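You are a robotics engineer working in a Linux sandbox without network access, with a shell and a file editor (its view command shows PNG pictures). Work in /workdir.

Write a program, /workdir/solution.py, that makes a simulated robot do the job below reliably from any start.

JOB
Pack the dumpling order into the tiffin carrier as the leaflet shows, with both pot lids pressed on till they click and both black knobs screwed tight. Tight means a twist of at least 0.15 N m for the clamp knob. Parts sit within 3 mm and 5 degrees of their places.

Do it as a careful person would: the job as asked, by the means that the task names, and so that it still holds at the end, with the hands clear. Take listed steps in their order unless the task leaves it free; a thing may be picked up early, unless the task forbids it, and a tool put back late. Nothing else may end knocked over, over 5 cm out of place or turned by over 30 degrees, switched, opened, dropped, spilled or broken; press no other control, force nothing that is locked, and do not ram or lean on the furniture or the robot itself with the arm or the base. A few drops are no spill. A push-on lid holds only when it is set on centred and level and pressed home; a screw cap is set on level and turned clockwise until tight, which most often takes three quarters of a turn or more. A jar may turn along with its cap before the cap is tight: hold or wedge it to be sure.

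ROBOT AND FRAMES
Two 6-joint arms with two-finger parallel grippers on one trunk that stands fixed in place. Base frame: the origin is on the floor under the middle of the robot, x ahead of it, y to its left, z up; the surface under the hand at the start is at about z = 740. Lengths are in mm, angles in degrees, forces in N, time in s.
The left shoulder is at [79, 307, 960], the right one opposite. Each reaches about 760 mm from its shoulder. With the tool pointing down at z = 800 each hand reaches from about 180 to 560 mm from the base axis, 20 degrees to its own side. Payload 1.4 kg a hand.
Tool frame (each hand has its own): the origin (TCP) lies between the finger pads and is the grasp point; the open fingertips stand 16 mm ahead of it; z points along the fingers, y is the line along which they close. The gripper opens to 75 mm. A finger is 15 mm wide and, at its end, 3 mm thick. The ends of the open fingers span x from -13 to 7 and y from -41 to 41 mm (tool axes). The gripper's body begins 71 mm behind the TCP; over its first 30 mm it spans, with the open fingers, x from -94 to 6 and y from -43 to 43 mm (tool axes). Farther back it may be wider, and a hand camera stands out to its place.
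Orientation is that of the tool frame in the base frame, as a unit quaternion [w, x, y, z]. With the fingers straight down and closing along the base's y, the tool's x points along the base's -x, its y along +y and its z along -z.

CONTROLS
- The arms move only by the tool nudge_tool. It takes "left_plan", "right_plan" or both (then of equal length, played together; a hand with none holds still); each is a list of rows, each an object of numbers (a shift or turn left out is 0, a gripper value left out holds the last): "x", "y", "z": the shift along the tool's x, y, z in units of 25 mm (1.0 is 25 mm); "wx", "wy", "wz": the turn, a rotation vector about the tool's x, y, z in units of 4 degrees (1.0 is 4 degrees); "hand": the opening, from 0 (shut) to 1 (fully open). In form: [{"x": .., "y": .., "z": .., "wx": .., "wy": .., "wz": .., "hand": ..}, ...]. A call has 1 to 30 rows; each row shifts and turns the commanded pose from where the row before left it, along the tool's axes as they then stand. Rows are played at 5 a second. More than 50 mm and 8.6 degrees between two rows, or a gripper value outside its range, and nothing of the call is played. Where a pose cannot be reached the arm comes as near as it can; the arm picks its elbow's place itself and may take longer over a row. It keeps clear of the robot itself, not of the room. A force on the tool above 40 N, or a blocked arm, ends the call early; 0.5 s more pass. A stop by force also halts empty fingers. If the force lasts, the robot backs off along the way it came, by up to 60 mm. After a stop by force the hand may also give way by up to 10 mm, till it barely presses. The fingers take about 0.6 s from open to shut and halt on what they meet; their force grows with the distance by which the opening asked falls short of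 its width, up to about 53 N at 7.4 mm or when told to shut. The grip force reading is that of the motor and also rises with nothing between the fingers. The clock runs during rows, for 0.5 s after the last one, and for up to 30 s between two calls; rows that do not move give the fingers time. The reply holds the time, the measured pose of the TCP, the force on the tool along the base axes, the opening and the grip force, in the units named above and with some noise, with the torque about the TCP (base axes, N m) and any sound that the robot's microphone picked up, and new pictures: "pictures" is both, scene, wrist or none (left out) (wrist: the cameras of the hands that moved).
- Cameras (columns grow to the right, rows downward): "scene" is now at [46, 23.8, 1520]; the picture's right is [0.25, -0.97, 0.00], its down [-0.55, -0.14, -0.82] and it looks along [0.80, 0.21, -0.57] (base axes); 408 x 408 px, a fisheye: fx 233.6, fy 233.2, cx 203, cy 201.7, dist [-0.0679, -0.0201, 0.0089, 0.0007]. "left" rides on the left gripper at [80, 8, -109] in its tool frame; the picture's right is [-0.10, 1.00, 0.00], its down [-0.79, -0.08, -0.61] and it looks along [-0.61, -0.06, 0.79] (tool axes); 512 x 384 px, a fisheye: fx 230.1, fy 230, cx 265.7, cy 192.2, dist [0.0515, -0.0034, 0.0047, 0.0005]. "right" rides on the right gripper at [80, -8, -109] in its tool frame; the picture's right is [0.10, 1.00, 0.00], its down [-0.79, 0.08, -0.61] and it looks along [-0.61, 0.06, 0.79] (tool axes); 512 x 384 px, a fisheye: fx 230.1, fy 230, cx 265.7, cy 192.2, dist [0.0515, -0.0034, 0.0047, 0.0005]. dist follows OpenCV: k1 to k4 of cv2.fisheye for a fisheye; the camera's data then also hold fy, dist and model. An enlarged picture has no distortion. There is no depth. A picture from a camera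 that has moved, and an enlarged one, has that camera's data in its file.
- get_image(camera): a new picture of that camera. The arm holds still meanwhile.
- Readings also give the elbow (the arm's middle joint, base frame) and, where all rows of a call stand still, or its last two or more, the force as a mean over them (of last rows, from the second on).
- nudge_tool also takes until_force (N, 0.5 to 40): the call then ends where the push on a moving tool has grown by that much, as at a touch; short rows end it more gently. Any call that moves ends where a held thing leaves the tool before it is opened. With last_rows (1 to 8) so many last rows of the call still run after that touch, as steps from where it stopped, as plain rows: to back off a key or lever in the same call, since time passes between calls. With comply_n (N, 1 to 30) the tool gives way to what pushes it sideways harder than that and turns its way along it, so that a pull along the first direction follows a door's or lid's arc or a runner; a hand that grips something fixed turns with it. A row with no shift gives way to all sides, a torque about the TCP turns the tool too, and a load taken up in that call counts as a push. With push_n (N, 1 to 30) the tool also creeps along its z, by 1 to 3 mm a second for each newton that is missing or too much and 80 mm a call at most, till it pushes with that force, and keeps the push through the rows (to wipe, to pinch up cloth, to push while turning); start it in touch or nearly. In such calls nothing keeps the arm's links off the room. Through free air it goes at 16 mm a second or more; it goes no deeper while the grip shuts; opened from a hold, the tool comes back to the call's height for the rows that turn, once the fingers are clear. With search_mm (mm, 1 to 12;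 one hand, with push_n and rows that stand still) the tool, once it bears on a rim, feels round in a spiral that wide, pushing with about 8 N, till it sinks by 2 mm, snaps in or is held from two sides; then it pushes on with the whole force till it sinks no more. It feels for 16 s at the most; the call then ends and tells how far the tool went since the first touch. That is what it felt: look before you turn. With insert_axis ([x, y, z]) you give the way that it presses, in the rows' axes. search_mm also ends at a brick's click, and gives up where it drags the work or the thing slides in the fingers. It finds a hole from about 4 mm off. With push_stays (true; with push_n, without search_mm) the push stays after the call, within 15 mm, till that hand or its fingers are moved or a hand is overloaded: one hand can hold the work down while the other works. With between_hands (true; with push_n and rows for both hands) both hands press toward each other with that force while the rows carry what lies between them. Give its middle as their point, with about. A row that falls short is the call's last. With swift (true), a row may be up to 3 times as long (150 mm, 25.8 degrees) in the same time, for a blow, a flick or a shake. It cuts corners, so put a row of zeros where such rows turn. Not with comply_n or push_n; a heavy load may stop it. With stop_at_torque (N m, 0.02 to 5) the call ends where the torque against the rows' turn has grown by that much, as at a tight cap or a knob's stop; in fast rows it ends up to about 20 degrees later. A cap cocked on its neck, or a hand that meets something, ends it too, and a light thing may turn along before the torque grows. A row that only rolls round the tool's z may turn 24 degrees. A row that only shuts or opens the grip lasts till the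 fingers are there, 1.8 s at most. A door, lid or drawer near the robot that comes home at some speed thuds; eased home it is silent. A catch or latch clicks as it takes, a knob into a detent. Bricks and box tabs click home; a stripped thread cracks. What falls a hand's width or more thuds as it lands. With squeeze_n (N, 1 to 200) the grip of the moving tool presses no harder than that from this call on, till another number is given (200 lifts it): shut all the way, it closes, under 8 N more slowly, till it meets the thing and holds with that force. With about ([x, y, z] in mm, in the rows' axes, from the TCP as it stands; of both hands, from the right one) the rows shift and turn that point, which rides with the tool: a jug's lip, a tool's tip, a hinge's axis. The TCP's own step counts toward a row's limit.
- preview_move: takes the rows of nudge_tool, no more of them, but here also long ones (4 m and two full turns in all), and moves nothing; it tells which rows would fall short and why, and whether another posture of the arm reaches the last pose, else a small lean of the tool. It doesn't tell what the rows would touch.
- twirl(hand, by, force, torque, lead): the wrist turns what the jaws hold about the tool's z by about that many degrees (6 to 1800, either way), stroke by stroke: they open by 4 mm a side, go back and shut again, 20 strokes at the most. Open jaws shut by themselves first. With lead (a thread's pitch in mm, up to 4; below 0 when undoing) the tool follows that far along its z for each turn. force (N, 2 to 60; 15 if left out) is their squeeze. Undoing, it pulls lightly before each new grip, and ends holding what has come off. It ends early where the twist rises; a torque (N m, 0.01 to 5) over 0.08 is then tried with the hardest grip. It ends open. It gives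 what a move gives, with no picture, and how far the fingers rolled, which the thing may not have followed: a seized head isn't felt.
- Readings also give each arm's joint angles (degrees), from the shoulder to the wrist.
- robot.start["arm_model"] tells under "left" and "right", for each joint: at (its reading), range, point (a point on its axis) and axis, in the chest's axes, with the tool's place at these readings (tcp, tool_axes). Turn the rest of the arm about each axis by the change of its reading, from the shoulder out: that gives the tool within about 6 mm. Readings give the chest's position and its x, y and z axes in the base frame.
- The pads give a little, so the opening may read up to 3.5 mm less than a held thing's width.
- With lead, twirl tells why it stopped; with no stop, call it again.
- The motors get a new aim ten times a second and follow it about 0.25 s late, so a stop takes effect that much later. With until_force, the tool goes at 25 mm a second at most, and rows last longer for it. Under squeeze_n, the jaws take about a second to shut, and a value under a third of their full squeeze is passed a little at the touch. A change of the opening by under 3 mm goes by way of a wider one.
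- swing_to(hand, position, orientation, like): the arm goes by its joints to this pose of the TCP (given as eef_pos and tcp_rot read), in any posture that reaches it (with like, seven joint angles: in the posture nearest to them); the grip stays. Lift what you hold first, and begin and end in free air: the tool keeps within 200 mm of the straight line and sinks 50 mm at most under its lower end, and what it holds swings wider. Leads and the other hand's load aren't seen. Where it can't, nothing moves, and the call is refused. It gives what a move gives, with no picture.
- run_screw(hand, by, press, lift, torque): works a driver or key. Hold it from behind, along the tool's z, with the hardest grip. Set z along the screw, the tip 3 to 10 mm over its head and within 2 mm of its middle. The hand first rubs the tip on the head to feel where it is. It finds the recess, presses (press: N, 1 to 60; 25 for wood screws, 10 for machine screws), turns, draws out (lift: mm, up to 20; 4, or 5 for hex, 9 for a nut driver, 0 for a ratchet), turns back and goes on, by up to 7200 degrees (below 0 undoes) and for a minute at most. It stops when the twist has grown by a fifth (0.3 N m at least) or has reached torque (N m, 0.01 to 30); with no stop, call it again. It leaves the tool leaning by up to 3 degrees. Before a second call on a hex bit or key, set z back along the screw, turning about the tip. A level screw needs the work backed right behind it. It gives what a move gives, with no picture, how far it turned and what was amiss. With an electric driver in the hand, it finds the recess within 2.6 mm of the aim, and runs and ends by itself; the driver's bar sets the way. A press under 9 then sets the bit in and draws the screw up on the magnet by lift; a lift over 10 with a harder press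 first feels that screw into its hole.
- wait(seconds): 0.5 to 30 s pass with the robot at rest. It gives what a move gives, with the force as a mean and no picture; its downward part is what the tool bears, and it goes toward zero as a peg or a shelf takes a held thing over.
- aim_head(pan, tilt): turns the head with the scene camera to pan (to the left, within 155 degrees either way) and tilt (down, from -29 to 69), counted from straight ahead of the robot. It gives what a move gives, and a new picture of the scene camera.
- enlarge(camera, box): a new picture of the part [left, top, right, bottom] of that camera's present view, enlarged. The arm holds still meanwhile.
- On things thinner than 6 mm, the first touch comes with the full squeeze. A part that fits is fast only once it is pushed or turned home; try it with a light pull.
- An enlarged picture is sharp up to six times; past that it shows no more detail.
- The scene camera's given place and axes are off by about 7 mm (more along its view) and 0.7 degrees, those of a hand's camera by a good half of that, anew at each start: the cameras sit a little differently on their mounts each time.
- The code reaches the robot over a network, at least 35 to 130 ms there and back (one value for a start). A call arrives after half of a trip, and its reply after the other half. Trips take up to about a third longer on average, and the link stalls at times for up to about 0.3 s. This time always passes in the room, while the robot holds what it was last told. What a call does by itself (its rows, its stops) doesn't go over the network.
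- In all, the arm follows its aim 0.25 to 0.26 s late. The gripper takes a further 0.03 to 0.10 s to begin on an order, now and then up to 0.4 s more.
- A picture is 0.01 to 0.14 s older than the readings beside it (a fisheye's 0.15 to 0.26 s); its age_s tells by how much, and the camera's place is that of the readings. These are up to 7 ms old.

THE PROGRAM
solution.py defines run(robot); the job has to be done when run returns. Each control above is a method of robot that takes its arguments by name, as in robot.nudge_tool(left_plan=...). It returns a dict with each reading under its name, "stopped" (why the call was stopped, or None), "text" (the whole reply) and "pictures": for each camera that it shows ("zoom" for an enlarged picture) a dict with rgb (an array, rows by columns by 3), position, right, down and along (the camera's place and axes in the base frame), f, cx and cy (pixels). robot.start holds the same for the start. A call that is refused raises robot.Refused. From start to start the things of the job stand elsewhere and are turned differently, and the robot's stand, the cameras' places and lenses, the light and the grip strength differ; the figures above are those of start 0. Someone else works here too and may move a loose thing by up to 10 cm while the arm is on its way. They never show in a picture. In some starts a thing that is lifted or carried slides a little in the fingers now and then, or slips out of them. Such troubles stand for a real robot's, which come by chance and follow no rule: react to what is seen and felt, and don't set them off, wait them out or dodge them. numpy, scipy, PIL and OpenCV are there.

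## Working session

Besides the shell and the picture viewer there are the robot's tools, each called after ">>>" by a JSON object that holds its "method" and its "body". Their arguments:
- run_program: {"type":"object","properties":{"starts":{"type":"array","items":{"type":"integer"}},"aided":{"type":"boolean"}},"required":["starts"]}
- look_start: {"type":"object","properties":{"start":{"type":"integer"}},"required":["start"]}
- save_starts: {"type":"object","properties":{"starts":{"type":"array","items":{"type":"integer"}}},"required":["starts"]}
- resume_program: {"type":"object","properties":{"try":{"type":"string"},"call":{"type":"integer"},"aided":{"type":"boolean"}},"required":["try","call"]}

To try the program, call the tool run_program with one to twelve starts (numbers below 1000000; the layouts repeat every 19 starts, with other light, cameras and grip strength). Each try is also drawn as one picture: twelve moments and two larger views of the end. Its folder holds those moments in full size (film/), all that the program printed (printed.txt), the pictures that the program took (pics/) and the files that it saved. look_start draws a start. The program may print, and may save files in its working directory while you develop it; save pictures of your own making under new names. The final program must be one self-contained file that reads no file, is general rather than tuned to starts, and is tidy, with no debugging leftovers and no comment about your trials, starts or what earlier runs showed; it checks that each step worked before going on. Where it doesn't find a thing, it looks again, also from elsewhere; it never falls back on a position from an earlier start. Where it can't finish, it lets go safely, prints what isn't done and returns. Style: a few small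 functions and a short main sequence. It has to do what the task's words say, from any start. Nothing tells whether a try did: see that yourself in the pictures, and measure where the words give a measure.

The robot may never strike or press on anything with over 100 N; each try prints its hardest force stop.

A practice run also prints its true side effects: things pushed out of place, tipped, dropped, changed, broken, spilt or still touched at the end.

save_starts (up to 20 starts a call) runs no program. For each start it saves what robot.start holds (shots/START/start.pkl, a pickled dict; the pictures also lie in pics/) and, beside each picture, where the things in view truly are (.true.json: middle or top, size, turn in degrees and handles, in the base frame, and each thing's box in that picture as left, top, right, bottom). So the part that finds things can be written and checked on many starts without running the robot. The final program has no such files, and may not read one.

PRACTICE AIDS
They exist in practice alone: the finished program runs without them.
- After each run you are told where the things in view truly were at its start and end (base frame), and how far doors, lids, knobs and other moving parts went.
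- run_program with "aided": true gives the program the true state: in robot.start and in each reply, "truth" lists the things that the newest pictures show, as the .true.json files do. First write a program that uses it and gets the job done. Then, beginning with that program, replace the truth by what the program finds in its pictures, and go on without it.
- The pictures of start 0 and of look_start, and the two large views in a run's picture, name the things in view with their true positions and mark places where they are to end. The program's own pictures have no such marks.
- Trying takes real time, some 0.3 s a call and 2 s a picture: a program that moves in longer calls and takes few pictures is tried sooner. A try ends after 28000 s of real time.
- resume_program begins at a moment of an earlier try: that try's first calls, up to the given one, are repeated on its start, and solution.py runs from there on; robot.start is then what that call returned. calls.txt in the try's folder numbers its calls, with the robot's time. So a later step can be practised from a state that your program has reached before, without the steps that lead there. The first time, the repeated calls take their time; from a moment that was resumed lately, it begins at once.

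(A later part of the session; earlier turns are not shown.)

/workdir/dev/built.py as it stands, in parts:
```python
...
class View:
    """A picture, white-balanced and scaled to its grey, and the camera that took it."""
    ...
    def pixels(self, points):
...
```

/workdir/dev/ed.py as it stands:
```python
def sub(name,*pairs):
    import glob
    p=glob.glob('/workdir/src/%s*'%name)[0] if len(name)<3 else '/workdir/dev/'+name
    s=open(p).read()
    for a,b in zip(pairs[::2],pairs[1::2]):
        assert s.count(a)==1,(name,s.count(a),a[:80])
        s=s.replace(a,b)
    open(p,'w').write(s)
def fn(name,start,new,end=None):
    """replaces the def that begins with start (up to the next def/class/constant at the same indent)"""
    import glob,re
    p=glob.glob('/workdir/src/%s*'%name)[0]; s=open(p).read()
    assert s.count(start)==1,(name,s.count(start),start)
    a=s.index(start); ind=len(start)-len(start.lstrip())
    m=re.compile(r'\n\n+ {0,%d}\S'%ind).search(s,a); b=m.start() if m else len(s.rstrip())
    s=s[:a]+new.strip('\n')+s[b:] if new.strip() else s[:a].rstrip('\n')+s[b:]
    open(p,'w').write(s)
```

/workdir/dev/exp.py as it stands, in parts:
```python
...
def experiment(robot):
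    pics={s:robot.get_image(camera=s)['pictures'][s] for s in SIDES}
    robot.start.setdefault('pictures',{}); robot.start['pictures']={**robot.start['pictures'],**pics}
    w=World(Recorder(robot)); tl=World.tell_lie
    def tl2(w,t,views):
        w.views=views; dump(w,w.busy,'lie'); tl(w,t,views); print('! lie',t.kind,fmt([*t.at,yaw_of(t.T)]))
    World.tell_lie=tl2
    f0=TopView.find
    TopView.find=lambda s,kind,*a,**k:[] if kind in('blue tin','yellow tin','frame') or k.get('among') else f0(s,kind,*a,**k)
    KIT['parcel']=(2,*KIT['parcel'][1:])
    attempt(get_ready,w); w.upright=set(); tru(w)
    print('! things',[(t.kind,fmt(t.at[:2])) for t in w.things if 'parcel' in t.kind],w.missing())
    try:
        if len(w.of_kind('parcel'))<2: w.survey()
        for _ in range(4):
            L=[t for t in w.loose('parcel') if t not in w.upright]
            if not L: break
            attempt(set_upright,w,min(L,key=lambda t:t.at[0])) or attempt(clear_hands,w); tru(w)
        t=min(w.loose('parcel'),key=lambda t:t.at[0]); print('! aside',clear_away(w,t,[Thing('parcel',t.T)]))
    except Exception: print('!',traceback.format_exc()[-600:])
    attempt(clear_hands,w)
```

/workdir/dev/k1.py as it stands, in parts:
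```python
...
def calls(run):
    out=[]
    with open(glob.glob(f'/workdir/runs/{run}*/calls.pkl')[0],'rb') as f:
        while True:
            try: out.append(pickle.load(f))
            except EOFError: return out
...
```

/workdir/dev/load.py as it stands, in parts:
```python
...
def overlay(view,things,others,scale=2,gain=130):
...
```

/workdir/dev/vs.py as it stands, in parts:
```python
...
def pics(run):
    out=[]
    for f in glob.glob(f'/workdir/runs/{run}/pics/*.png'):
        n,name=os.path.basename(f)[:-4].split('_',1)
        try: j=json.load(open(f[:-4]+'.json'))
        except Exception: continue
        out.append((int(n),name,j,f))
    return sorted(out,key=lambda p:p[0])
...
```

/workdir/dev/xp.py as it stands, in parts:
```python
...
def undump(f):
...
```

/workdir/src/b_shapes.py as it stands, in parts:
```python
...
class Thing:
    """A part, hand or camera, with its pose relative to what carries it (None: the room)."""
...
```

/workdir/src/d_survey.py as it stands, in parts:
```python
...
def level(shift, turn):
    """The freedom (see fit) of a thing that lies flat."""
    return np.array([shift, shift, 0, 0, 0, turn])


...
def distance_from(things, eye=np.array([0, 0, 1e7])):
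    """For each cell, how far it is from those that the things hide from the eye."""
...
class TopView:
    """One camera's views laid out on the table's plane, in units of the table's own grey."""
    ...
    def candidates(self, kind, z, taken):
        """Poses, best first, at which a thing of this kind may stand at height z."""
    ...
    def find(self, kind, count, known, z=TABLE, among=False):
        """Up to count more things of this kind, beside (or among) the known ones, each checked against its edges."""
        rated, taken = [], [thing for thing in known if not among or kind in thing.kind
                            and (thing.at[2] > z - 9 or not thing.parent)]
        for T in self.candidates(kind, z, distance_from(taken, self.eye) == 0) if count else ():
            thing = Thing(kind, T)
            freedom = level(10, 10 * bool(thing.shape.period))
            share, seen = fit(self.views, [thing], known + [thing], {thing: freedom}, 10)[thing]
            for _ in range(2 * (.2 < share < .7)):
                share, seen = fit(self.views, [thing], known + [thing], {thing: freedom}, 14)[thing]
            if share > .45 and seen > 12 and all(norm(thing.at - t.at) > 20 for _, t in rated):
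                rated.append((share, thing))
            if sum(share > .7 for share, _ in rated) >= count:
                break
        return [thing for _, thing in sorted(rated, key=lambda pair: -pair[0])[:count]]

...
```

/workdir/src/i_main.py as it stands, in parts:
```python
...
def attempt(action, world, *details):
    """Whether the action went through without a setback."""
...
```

>>> {"method": "resume_program", "body": {"try": "039_start133", "call": 390, "aided": true}}

```text
start 133: the program ran to its end; ended at 778 s after 58 calls; force stops 0; side effects: none; picture: runs/044_start133/film.png
truly, at the start (base frame, mm): carrier frame middle [628.0, -37.0, 815.0], turned -92.0 degrees; parcel tin middle [786.0, 289.0, 758.0], turned 171.0 degrees; steamed leaf parcel middle [465.0, 326.0, 748.0], turned 20.0 degrees; steamed leaf parcel middle [472.0, 259.0, 748.0], turned -16.0 degrees; steamed leaf parcel middle [460.0, 114.0, 748.0], turned 62.0 degrees; parcel tin middle [580.0, -269.0, 758.0], turned -89.0 degrees; steamed leaf parcel middle [446.0, 406.0, 748.0], turned 81.0 degrees; steamed leaf parcel middle [726.0, 144.0, 748.0], turned 178.0 degrees; steamed leaf parcel middle [452.0, -69.0, 748.0], turned -87.0 degrees; sauce tin middle [573.0, 254.0, 758.0], turned -90.0 degrees; sauce pot middle [465.0, 23.0, 751.0], turned 1.0 degrees; sauce pot middle [469.0, -182.0, 751.0], turned 17.0 degrees; chilli dish middle [435.0, -447.0, 750.0], turned 111.0 degrees; tin cover middle [783.0, -331.0, 747.0], turned -166.0 degrees; carrying handle middle [714.0, -57.0, 762.0], turned -87.0 degrees; sauce pot lid middle [472.0, -307.0, 745.0], turned -81.0 degrees
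truly, at the end (base frame, mm): carrier frame middle [416.0, -6.0, 815.0], turned -91.0 degrees; parcel tin middle [416.0, -7.0, 765.0], turned 89.0 degrees; steamed leaf parcel middle [417.0, 45.0, 795.0], turned -1.0 degrees; parcel tin middle [416.0, -5.0, 801.0], turned 89.0 degrees; steamed leaf parcel middle [497.0, 318.0, 754.0], turned 31.0 degrees; steamed leaf parcel middle [726.0, 144.0, 748.0], turned 178.0 degrees; sauce tin middle [562.0, 27.0, 758.0], turned -120.0 degrees; sauce pot middle [417.0, 198.0, 751.0], turned -58.0 degrees; sauce pot middle [469.0, -182.0, 751.0], turned 17.0 degrees; chilli dish middle [435.0, -447.0, 750.0], turned 111.0 degrees; tin cover middle [783.0, -331.0, 747.0], turned -166.0 degrees; carrying handle middle [714.0, -57.0, 762.0], turned -87.0 degrees; sauce pot lid middle [472.0, -307.0, 745.0], turned -81.0 degrees; sauce pot lid middle [405.0, -265.0, 745.0], turned 10.0 degrees; clamp knob middle [513.0, 126.0, 747.0], turned 76.0 degrees
! truth [([497.0, 318.0, 754.0], 31.0, 95), ([726.0, 144.0, 748.0], 178.0, 0)]
! things [('parcel', '[723.6 153.5]'), ('parcel', '[448.6 52.0]')] {'blue tin': 1, 'yellow tin': 1, 'frame': 1}
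  return _methods._mean(a, axis=axis, dtype=dtype,
  ret = ret.dtype.type(ret / rcount)
Setback after 0 steps: the parcel is not where it was
! truth [([497.0, 318.0, 754.0], 31.0, 95), ([726.0, 144.0, 748.0], 178.0, 0)]
! truth [([497.0, 318.0, 754.0], 31.0, 95), ([726.0, 144.0, 748.0], 178.0, 0)]
! ng, grasp.pick, grasp.opening)
    ~~~~~~~~~^^^^^^^^^^^^^^^^^^^^^^^^^^^^^^^^^^^^^^^^^^^^^^
  File "/workdir/src/h_moves.py", line 50, in reach_for
    see(world, arm, thing, doubt)
    ~~~^^^^^^^^^^^^^^^^^^^^^^^^^^
  File "/workdir/src/h_moves.py", line 42, in see
    expect(share > (.25 if thing.parent else .4) and seen > 8, "the %s is not where it was" % thing.kind)
    ~~~~~~^^^^^^^^^^^^^^^^^^^^^^^^^^^^^^^^^^^^^^^^^^^^^^^^^^^^^^^^^^^^^^^^^^^^^^^^^^^^^^^^^^^^^^^^^^^^^^^
  File "/workdir/src/e_arm.py", line 20, in expect
    raise Setback(trouble)
load.Setback: the parcel is not where it was
```

```bash
cd /workdir/dev; python3 - <<'E'
from ed import *
sub('exp.py',"    KIT['parcel']=","    c0=TopView.candidates\n    TopView.candidates=lambda s,kind,z,taken:c0(s,kind,z,taken|(s.xy[...,0]<500)&(abs(s.xy[...,1])<110))\n    KIT['parcel']=")
E
tail -30 ../runs/044_start133/log.txt | cut -c1-200
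```

```text
[12] survey 12 {'blue tin': 1, 'yellow tin': 1, 'frame': 1}
   follow_up knob [511.3 133.1 740.0] -> [511.4 133.5 740.0]
[19] attempt_get_ready 0.08 l [-0.7 -2.7 3.5 -0.4 0.3 0.5] LOW red tin 0.12/543 LOW cover 0.16/418 LOW parcel 0.02/81 LOW handle 0.01/300 LOW knob 0.01/48
[21] attempt_get_ready 0.37 l [-9.1 -6.0 3.3 -1.0 2.1 1.0] LOW parcel 0.04/81
[28] attempt_get_ready 0.73 r [-9.3 4.5 -6.7 0.7 1.0 0.2]
[30] attempt_get_ready 0.76 r [10.9 -8.1 5.1 -0.2 -0.4 -0.3]
! truth [([497.0, 318.0, 754.0], 31.0, 95), ([726.0, 144.0, 748.0], 178.0, 0)]
! things [('parcel', '[723.6 153.5]'), ('parcel', '[448.6 52.0]')] {'blue tin': 1, 'yellow tin': 1, 'frame': 1}
   follow_up red tin [560.5 34.5 740.0] -> [560.6 34.7 740.0]
   follow_up knob [511.3 133.4 740.0] -> [511.3 133.4 740.0]
[38] attempt_set_upright 0.16 l [-4.2 -7.3 2.2 -1.0 0.8 2.3] LOW red tin 0.11/407 LOW parcel 0.00/81 LOW parcel 0.23/81 LOW knob 0.05/42
Setback after 0 steps: the parcel is not where it was
! truth [([497.0, 318.0, 754.0], 31.0, 95), ([726.0, 144.0, 748.0], 178.0, 0)]
! truth [([497.0, 318.0, 754.0], 31.0, 95), ([726.0, 144.0, 748.0], 178.0, 0)]
-- pick parcel [723.6 153.5 740.0 -1.7] left cost 4.1 tilt 38 [-20.8 0.0 24.4]
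   follow_up parcel [722.7 153.5 740.0] -> [722.7 153.5 740.0]
   follow_up handle [713.9 -49.6 740.0] -> [712.8 -48.9 740.0]
[52] reach_for_see 0.19 l [2.2 -2.0 -2.5 0.3 -0.4 0.4] | parcel 0.00 [-0.9 0.0 -0.0 0.0 0.0 -0.0] LOW red tin 0.24/163 LOW parcel 0.00/84 LOW handle 0.09/297
! ng, grasp.pick, grasp.opening)
    ~~~~~~~~~^^^^^^^^^^^^^^^^^^^^^^^^^^^^^^^^^^^^^^^^^^^^^^
  File "/workdir/src/h_moves.py", line 50, in reach_for
    see(world, arm, thing, doubt)
    ~~~^^^^^^^^^^^^^^^^^^^^^^^^^^
  File "/workdir/src/h_moves.py", line 42, in see
    expect(share > (.25 if thing.parent else .4) and seen > 8, "the %s is not where it was" % thing.kind)
    ~~~~~~^^^^^^^^^^^^^^^^^^^^^^^^^^^^^^^^^^^^^^^^^^^^^^^^^^^^^^^^^^^^^^^^^^^^^^^^^^^^^^^^^^^^^^^^^^^^^^^
  File "/workdir/src/e_arm.py", line 20, in expect
    raise Setback(trouble)
load.Setback: the parcel is not where it was
```

>>> {"method": "resume_program", "body": {"try": "039_start133", "call": 390, "aided": true}}

```text
start 133: the program ran to its end; ended at 753 s after 46 calls; force stops 0; side effects: none; picture: runs/045_start133/film.png
truly, at the start (base frame, mm): carrier frame middle [628.0, -37.0, 815.0], turned -92.0 degrees; parcel tin middle [786.0, 289.0, 758.0], turned 171.0 degrees; steamed leaf parcel middle [465.0, 326.0, 748.0], turned 20.0 degrees; steamed leaf parcel middle [472.0, 259.0, 748.0], turned -16.0 degrees; steamed leaf parcel middle [460.0, 114.0, 748.0], turned 62.0 degrees; parcel tin middle [580.0, -269.0, 758.0], turned -89.0 degrees; steamed leaf parcel middle [446.0, 406.0, 748.0], turned 81.0 degrees; steamed leaf parcel middle [726.0, 144.0, 748.0], turned 178.0 degrees; steamed leaf parcel middle [452.0, -69.0, 748.0], turned -87.0 degrees; sauce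 tin middle [573.0, 254.0, 758.0], turned -90.0 degrees; sauce pot middle [465.0, 23.0, 751.0], turned 1.0 degrees; sauce pot middle [469.0, -182.0, 751.0], turned 17.0 degrees; chilli dish middle [435.0, -447.0, 750.0], turned 111.0 degrees; tin cover middle [783.0, -331.0, 747.0], turned -166.0 degrees; carrying handle middle [714.0, -57.0, 762.0], turned -87.0 degrees; sauce pot lid middle [472.0, -307.0, 745.0], turned -81.0 degrees
truly, at the end (base frame, mm): carrier frame middle [416.0, -6.0, 815.0], turned -91.0 degrees; parcel tin middle [416.0, -7.0, 765.0], turned 89.0 degrees; steamed leaf parcel middle [417.0, 45.0, 795.0], turned -1.0 degrees; parcel tin middle [416.0, -5.0, 801.0], turned 89.0 degrees; steamed leaf parcel middle [497.0, 318.0, 754.0], turned 31.0 degrees; steamed leaf parcel middle [726.0, 144.0, 748.0], turned 178.0 degrees; sauce tin middle [562.0, 27.0, 758.0], turned -120.0 degrees; sauce pot middle [417.0, 198.0, 751.0], turned -58.0 degrees; sauce pot middle [469.0, -182.0, 751.0], turned 17.0 degrees; chilli dish middle [435.0, -447.0, 750.0], turned 111.0 degrees; tin cover middle [783.0, -331.0, 747.0], turned -166.0 degrees; carrying handle middle [714.0, -57.0, 762.0], turned -87.0 degrees; sauce pot lid middle [472.0, -307.0, 745.0], turned -81.0 degrees; sauce pot lid middle [405.0, -265.0, 745.0], turned 10.0 degrees
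! truth [([497.0, 318.0, 754.0], 31.0, 95), ([726.0, 144.0, 748.0], 178.0, 0)]
! things [('parcel', '[724.6 153.4]'), ('parcel', '[708.2 153.3]')] {'blue tin': 1, 'yellow tin': 1, 'frame': 1}
! truth [([497.0, 318.0, 754.0], 31.0, 95), ([726.0, 144.0, 748.0], 178.0, 0)]
! truth [([497.0, 318.0, 754.0], 31.0, 95), ([726.0, 144.0, 748.0], 178.0, 0)]
!  ~~~~~~~^^^^^^^^^^^^^^^^^^^^^^^^^^^^^^^^^^
  File "xp.py", line 53, in h
  File "/workdir/src/h_moves.py", line 92, in pick_up
    reach_for(world, arm, thing, grasp.pick, grasp.opening)
    ~~~~~~~~~^^^^^^^^^^^^^^^^^^^^^^^^^^^^^^^^^^^^^^^^^^^^^^
  File "/workdir/src/h_moves.py", line 57, in reach_for
    expect(arm.miss(thing.T @ tool) < 4, "the hand can't get to the %s" % thing.kind)
    ~~~~~~^^^^^^^^^^^^^^^^^^^^^^^^^^^^^^^^^^^^^^^^^^^^^^^^^^^^^^^^^^^^^^^^^^^^^^^^^^^
  File "/workdir/src/e_arm.py", line 20, in expect
    raise Setback(trouble)
load.Setback: the hand can't get to the parcel
```

```bash
cd /workdir/dev; export OMP_NUM_THREADS=1 OPENBLAS_NUM_THREADS=1; head -20 ../runs/045_start133/log.txt | cut -c1-220; cat > f5.py <<'E'
from load import *
from vs import pics
import rec
run='045_start133'
w=pickle.load(open('/workdir/runs/043_start133/ready.pkl','rb'))
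P=[p for p in pics(run) if p[1]=='zoom' and p[2]['position'][2]>1400][:10]
print([p[0] for p in P])
views=[View({**p[2],'rgb':cv2.imread(p[3])[...,::-1].copy()},w.head) for p in P]
top=TopView(views,w.bounds); known=[t for t in w.things if t.kind=='parcel' and t.at[0]>700]
for t in w.things: t.shape=SHAPES[t.kind]
print(known[0].at); ims=[]
for kind in ('parcel','tipped parcel'):
    for T in top.candidates(kind,TABLE,distance_from(known,top.eye)==0):
        t=Thing(kind,T); fr=level(10,10)
        s,n=fit(views,[t],known+[t],{t:fr},10)[t]
        for _ in range(2*(.2<s<.7)): s,n=fit(views,[t],known+[t],{t:fr},14)[t]
        print(kind,T[:2,3].round(),t.at[:2].round(),'%.2f'%s,n)
        if s>.4:
            v=min(views,key=lambda v:norm(v.pixels(t.at)-v.size/2)); u=(v.pixels(t.at)*3).astype(int); im=np.pad(overlay(v,known+[t],known+[t],3),((200,200),(200,200),(0,0))); ims.append(im[u[1]:u[1]+400,u[0]:u[0]+400])
cv2.imwrite('/workdir/pics/a.png',np.hstack(ims[:5])[...,::-1])
E
python3 f5.py
```

```text
[12] survey 12 {'blue tin': 1, 'yellow tin': 1, 'frame': 1}
[18] attempt_get_ready 0.55 l [-7.8 0.2 -2.5 1.1 -0.2 -0.3] LOW parcel 0.23/35
[20] attempt_get_ready 0.73 l [6.6 4.9 1.6 -0.5 -0.7 0.6] LOW parcel 0.07/28
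[27] attempt_get_ready 0.65 r [-8.6 4.5 -7.5 0.7 0.9 0.3] LOW parcel 0.07/30
[29] attempt_get_ready 0.77 r [11.2 -7.6 5.1 -0.3 -0.5 -0.1]
! truth [([497.0, 318.0, 754.0], 31.0, 95), ([726.0, 144.0, 748.0], 178.0, 0)]
! things [('parcel', '[724.6 153.4]'), ('parcel', '[708.2 153.3]')] {'blue tin': 1, 'yellow tin': 1, 'frame': 1}
! truth [([497.0, 318.0, 754.0], 31.0, 95), ([726.0, 144.0, 748.0], 178.0, 0)]
! truth [([497.0, 318.0, 754.0], 31.0, 95), ([726.0, 144.0, 748.0], 178.0, 0)]
-- pick parcel [708.2 153.3 740.0 -0.7] left cost 5.5 tilt 45 [-7.8 0.0 23.8]
[36] reach_for_see 0.60 l [-3.7 7.0 -3.0 0.3 0.5 0.1] | parcel 1.00 [17.1 -2.3 0.0 0.0 0.0 -4.6]
    arrive 1 miss 1.1 
[38] reach_for_see 0.69 l [-1.7 0.3 -0.3 0.0 -0.1 0.1] | parcel 0.79 [-0.0 -1.0 0.0 -0.0 -0.0 -0.6]
!  ~~~~~~~^^^^^^^^^^^^^^^^^^^^^^^^^^^^^^^^^^
  File "xp.py", line 53, in h
  File "/workdir/src/h_moves.py", line 92, in pick_up
    reach_for(world, arm, thing, grasp.pick, grasp.opening)
    ~~~~~~~~~^^^^^^^^^^^^^^^^^^^^^^^^^^^^^^^^^^^^^^^^^^^^^^
  File "/workdir/src/h_moves.py", line 57, in reach_for
    expect(arm.miss(thing.T @ tool) < 4, "the hand can't get to the %s" % thing.kind)
[441, 442, 443, 444, 445, 446, 447, 448, 449, 450]
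[724.62 152.24 740.  ]
parcel [451.  51.] [448.  49.] 0.60 79
parcel [499. 323.] [505. 330.] 0.16 264
parcel [424.  51.] [448.  49.] 0.60 79
parcel [525. 332.] [535. 339.] 0.17 289
parcel [473. 313.] [473. 313.] 0.20 181
parcel [479.  51.] [487.  49.] 0.22 116
tipped parcel [495. 320.] [497. 324.] 0.71 240
tipped parcel [452.  51.] [446.  49.] 0.28 79
tipped parcel [428.  51.] [436.  52.] 0.28 81
tipped parcel [515. 330.] [497. 324.] 0.71 240
tipped parcel [474. 314.] [497. 324.] 0.71 240
```

View /workdir/pics/a.png

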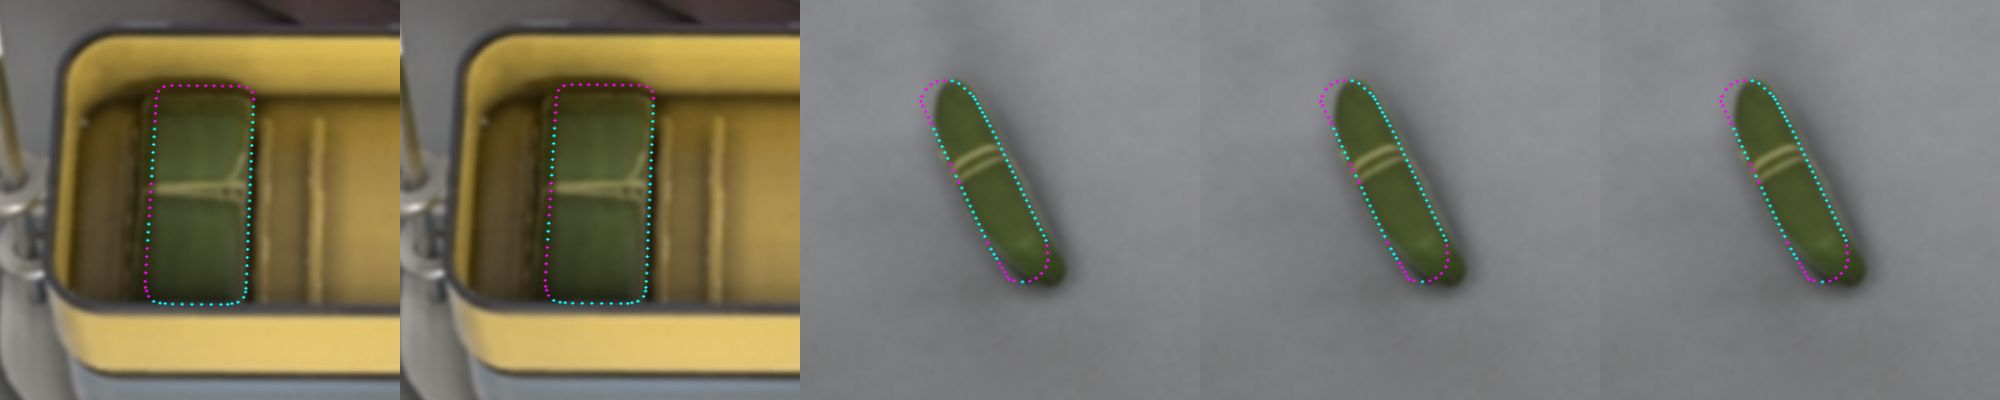

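```bash
cd /workdir/dev; grep -n -A8 "def distance" ../src/b_shapes.py; python3 - <<'E'
from ed import *
sub('d','''            if share > .45 and seen > 12 and all(norm(thing.at - t.at) > 20 for _, t in rated):
''','''            twins = [other for other in known + [t for _, t in rated] if other.kind.split()[-1] == kind.split()[-1]]
            if share > .45 and seen > 12 and all(norm(thing.at - other.at) > 20 for other in twins):
''')
sub('exp.py',"KIT['parcel']=(2,","KIT['parcel']=(1,","attempt(get_ready,w); ","attempt(get_ready,w); KIT['parcel']=(2,*KIT['parcel'][1:]); ")
E
grep -n "Thing(kind\|Thing(\"" ../src/*.py | head -20
```

```text
245:    def distance(self, points):
246-        """About how far each point lies outside it."""
247-        points = apply(inv(self.T), points)
248-        return np.min([(points @ planes[:, :3].T + planes[:, 3]).max(1) for _, planes, _, _ in self.shape.blocks], 0)
249-
250-
../src/d_survey.py:131:            thing = Thing(kind, T)
../src/e_arm.py:72:        self.parts = [Thing(kind, np.eye(4)) for kind in ("forearm", "wrist", "hand")]
../src/e_arm.py:77:        self.pads = Thing("pads", np.eye(4))        # carries the held thing, and shifts as that slides
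../src/e_arm.py:81:        self.camera = Thing("camera", inv(self.read) @ camera_pose(robot.start["pictures"][side]))
../src/f_world.py:29:        self.head = Thing("camera", camera_pose(picture))
../src/f_world.py:151:            guess = Thing(kind, parcel.T @ flat(x, y, 0, yaw))
../src/f_world.py:163:        tips = Thing("fingertips", arm.hand.T)
../src/h_moves.py:10:ROOM = Thing("room", np.eye(4))
../src/h_moves.py:365:    grown.things = world.things + [Thing("red tin", frame.T @ flat(0, 0, PLATE + k * TIN_HEIGHT)) for k in range(3)]
../src/h_moves.py:461:    reserved = [Thing("frame", T) for T in [*path[::2], *shifted(path[-1], box((-20, 20), (-20, 20), [0]))]]
```

>>> {"method": "resume_program", "body": {"try": "039_start133", "call": 390, "aided": true}}

```text
start 133: the program ran to its end; ended at 813 s after 97 calls; force stops 0; side effects: none; picture: runs/046_start133/film.png
truly, at the start (base frame, mm): carrier frame middle [628.0, -37.0, 815.0], turned -92.0 degrees; parcel tin middle [786.0, 289.0, 758.0], turned 171.0 degrees; steamed leaf parcel middle [465.0, 326.0, 748.0], turned 20.0 degrees; steamed leaf parcel middle [472.0, 259.0, 748.0], turned -16.0 degrees; steamed leaf parcel middle [460.0, 114.0, 748.0], turned 62.0 degrees; parcel tin middle [580.0, -269.0, 758.0], turned -89.0 degrees; steamed leaf parcel middle [446.0, 406.0, 748.0], turned 81.0 degrees; steamed leaf parcel middle [726.0, 144.0, 748.0], turned 178.0 degrees; steamed leaf parcel middle [452.0, -69.0, 748.0], turned -87.0 degrees; sauce tin middle [573.0, 254.0, 758.0], turned -90.0 degrees; sauce pot middle [465.0, 23.0, 751.0], turned 1.0 degrees; sauce pot middle [469.0, -182.0, 751.0], turned 17.0 degrees; chilli dish middle [435.0, -447.0,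 750.0], turned 111.0 degrees; tin cover middle [783.0, -331.0, 747.0], turned -166.0 degrees; carrying handle middle [714.0, -57.0, 762.0], turned -87.0 degrees; sauce pot lid middle [472.0, -307.0, 745.0], turned -81.0 degrees
truly, at the end (base frame, mm): carrier frame middle [416.0, -6.0, 815.0], turned -91.0 degrees; parcel tin middle [416.0, -7.0, 765.0], turned 89.0 degrees; steamed leaf parcel middle [417.0, 45.0, 795.0], turned -1.0 degrees; parcel tin middle [416.0, -5.0, 801.0], turned 89.0 degrees; steamed leaf parcel middle [509.0, 294.0, 754.0], turned 7.0 degrees; steamed leaf parcel middle [726.0, 144.0, 748.0], turned 178.0 degrees; sauce tin middle [562.0, 27.0, 758.0], turned -120.0 degrees; sauce pot middle [417.0, 198.0, 751.0], turned -58.0 degrees; sauce pot middle [469.0, -182.0, 751.0], turned 17.0 degrees; chilli dish middle [435.0, -447.0, 750.0], turned 111.0 degrees; tin cover middle [783.0, -331.0, 747.0], turned -166.0 degrees; carrying handle middle [714.0, -57.0, 762.0], turned -87.0 degrees; sauce pot lid middle [472.0, -307.0, 745.0], turned -81.0 degrees; sauce pot lid middle [405.0, -265.0, 745.0], turned 10.0 degrees
! truth [([497.0, 318.0, 754.0], 31.0, 95), ([726.0, 144.0, 748.0], 178.0, 0)]
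! things [('parcel', '[724.2 153.5]')] {'blue tin': 1, 'yellow tin': 1, 'parcel': 1, 'frame': 1}
! lie tipped parcel [494.1 325.0 740.0 -147.9]
! truth [([509.0, 294.0, 754.0], 7.0, 95), ([726.0, 144.0, 748.0], 178.0, 0)]
! lie tipped parcel [505.5 300.4 740.0 -172.3]
Setback after 0 steps: no hand can push the parcel over
! truth [([509.0, 294.0, 754.0], 7.0, 95), ([726.0, 144.0, 748.0], 178.0, 0)]
! lie tipped parcel [505.2 300.0 740.0 -172.3]
Setback after 0 steps: no hand can push the parcel over
! truth [([509.0, 294.0, 754.0], 7.0, 95), ([726.0, 144.0, 748.0], 178.0, 0)]
! lie tipped parcel [505.1 299.8 740.0 -172.3]
Setback after 0 steps: no hand can push the parcel over
! truth [([509.0, 294.0, 754.0], 7.0, 95), ([726.0, 144.0, 748.0], 178.0, 0)]
! 
                    ~~~~~~~~^^^^^^^^^^^^^^^^^^^^^
  File "/workdir/src/g_plan.py", line 120, in find_way
    family, start = grasps(thing.kind), thing.T
                    ~~~~~~^^^^^^^^^^^^
  File "/workdir/src/g_plan.py", line 67, in grasps
    return Grasp(*map(np.array, zip(*family)))
                                ~~~^^^^^^^^^
  File "/workdir/src/g_plan.py", line 57, in round_grasps
    hold = from_above(kind, 0, attitude(yaw, pitch))
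  File "/workdir/src/g_plan.py", line 18, in from_above
    width, floor = TOP_GRIPS[kind]
                   ~~~~~~~~~^^^^^^
KeyError: 'tipped parcel'
```

```bash
cd /workdir/dev; export OMP_NUM_THREADS=1 OPENBLAS_NUM_THREADS=1; sed -n 8,24p ../runs/046_start133/log.txt | cut -c1-220; ls ../runs/046_start133 | head -40; python3 - <<'E'
from load import *
import glob
C=calls('046_start133')
for n,name,k,r,dt in C:
    if 48<n<60 and name=='nudge_tool': print(n,len(k.get('left_plan',[])),r['left_eef_pos'],r['left_wrist_force'],r['left_gripper_width'])
f=sorted(glob.glob('/workdir/runs/046_start133/*lie.look'))
ims=[]
for g in f[:2]:
    v,T,H,hand=undump(g); ims.append(cv2.resize(np.uint8(np.clip(v[1].rgb*130,0,255))[...,::-1],(500,500)))
for g in sorted(glob.glob('/workdir/runs/046_start133/*rake_see.jpg'))[:2]: ims.append(cv2.resize(cv2.imread(g)[:,64:448],(500,500)))
cv2.imwrite('/workdir/pics/a.png',np.hstack(ims))
E
```

```text
[41] survey 12 {'blue tin': 1, 'yellow tin': 1, 'frame': 1} new tipped parcel [497.1 327.3 740.0 31.5]
[44] attempt_set_upright 0.73 l [-0.0 0.9 -1.3 -0.4 -0.0 -0.1]
! lie tipped parcel [494.1 325.0 740.0 -147.9]
-- rake tipped parcel [494.1 325.0 740.0 -147.9] left tilt 0 [20.2 -32.2 0.0]
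[48] rake_see 0.57 l [-3.2 -3.9 0.4 0.3 -0.6 -0.1] | tipped parcel 0.61 [-0.8 1.3 -0.0 0.0 -0.0 0.7]
    arrive 2 miss 0.6 
[51] rake_see 0.59 l [0.0 -0.1 -0.4 -0.0 0.0 -0.1] | tipped parcel 0.76 [-0.1 -0.2 0.0 0.0 -0.0 -0.1]
[65] survey 12 {'blue tin': 1, 'yellow tin': 1, 'frame': 1} new tipped parcel [508.0 299.8 740.0 7.4]
! truth [([509.0, 294.0, 754.0], 7.0, 95), ([726.0, 144.0, 748.0], 178.0, 0)]
[68] attempt_set_upright 0.81 l [1.0 2.0 -1.0 -0.1 0.1 0.3]
! lie tipped parcel [505.5 300.4 740.0 -172.3]
Setback after 0 steps: no hand can push the parcel over
! truth [([509.0, 294.0, 754.0], 7.0, 95), ([726.0, 144.0, 748.0], 178.0, 0)]
[77] attempt_set_upright 0.79 l [0.1 -0.4 -0.6 0.1 0.0 0.1]
! lie tipped parcel [505.2 300.0 740.0 -172.3]
Setback after 0 steps: no hand can push the parcel over
! truth [([509.0, 294.0, 754.0], 7.0, 95), ([726.0, 144.0, 748.0], 178.0, 0)]
0018_attempt_get_ready.jpg
0018_attempt_get_ready.look
0020_attempt_get_ready.jpg
0020_attempt_get_ready.look
0027_attempt_get_ready.jpg
0027_attempt_get_ready.look
0029_attempt_get_ready.jpg
0029_attempt_get_ready.look
0044_attempt_set_upright.jpg
0044_attempt_set_upright.look
0046_lie.look
0048_rake_see.jpg
0048_rake_see.look
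0051_rake_see.jpg
0051_rake_see.look
0068_attempt_set_upright.jpg
0068_attempt_set_upright.look
0070_lie.look
0077_attempt_set_upright.jpg
0077_attempt_set_upright.look
0079_lie.look
0086_attempt_set_upright.jpg
0086_attempt_set_upright.look
0088_lie.look
calls.pkl
calls.txt
film
film.png
log.txt
pics
printed.txt
rake_46.pkl
solution.py
49 6 [488.0, 341.0, 788.1] [-0.3, -0.1, -1.0] 0.0
50 6 [490.1, 340.7, 791.0] [-1.4, 0.1, 0.5] 0.0
52 6 [490.0, 340.6, 772.7] [0.7, -0.4, 0.5] 0.0
53 8 [510.2, 306.9, 774.2] [-1.7, 0.9, 0.0] 0.0
54 8 [511.2, 306.5, 815.8] [-1.0, -0.2, -0.6] 0.0
55 25 [368.8, 299.2, 1271.4] [-0.4, 0.4, 0.8] 0.0
```

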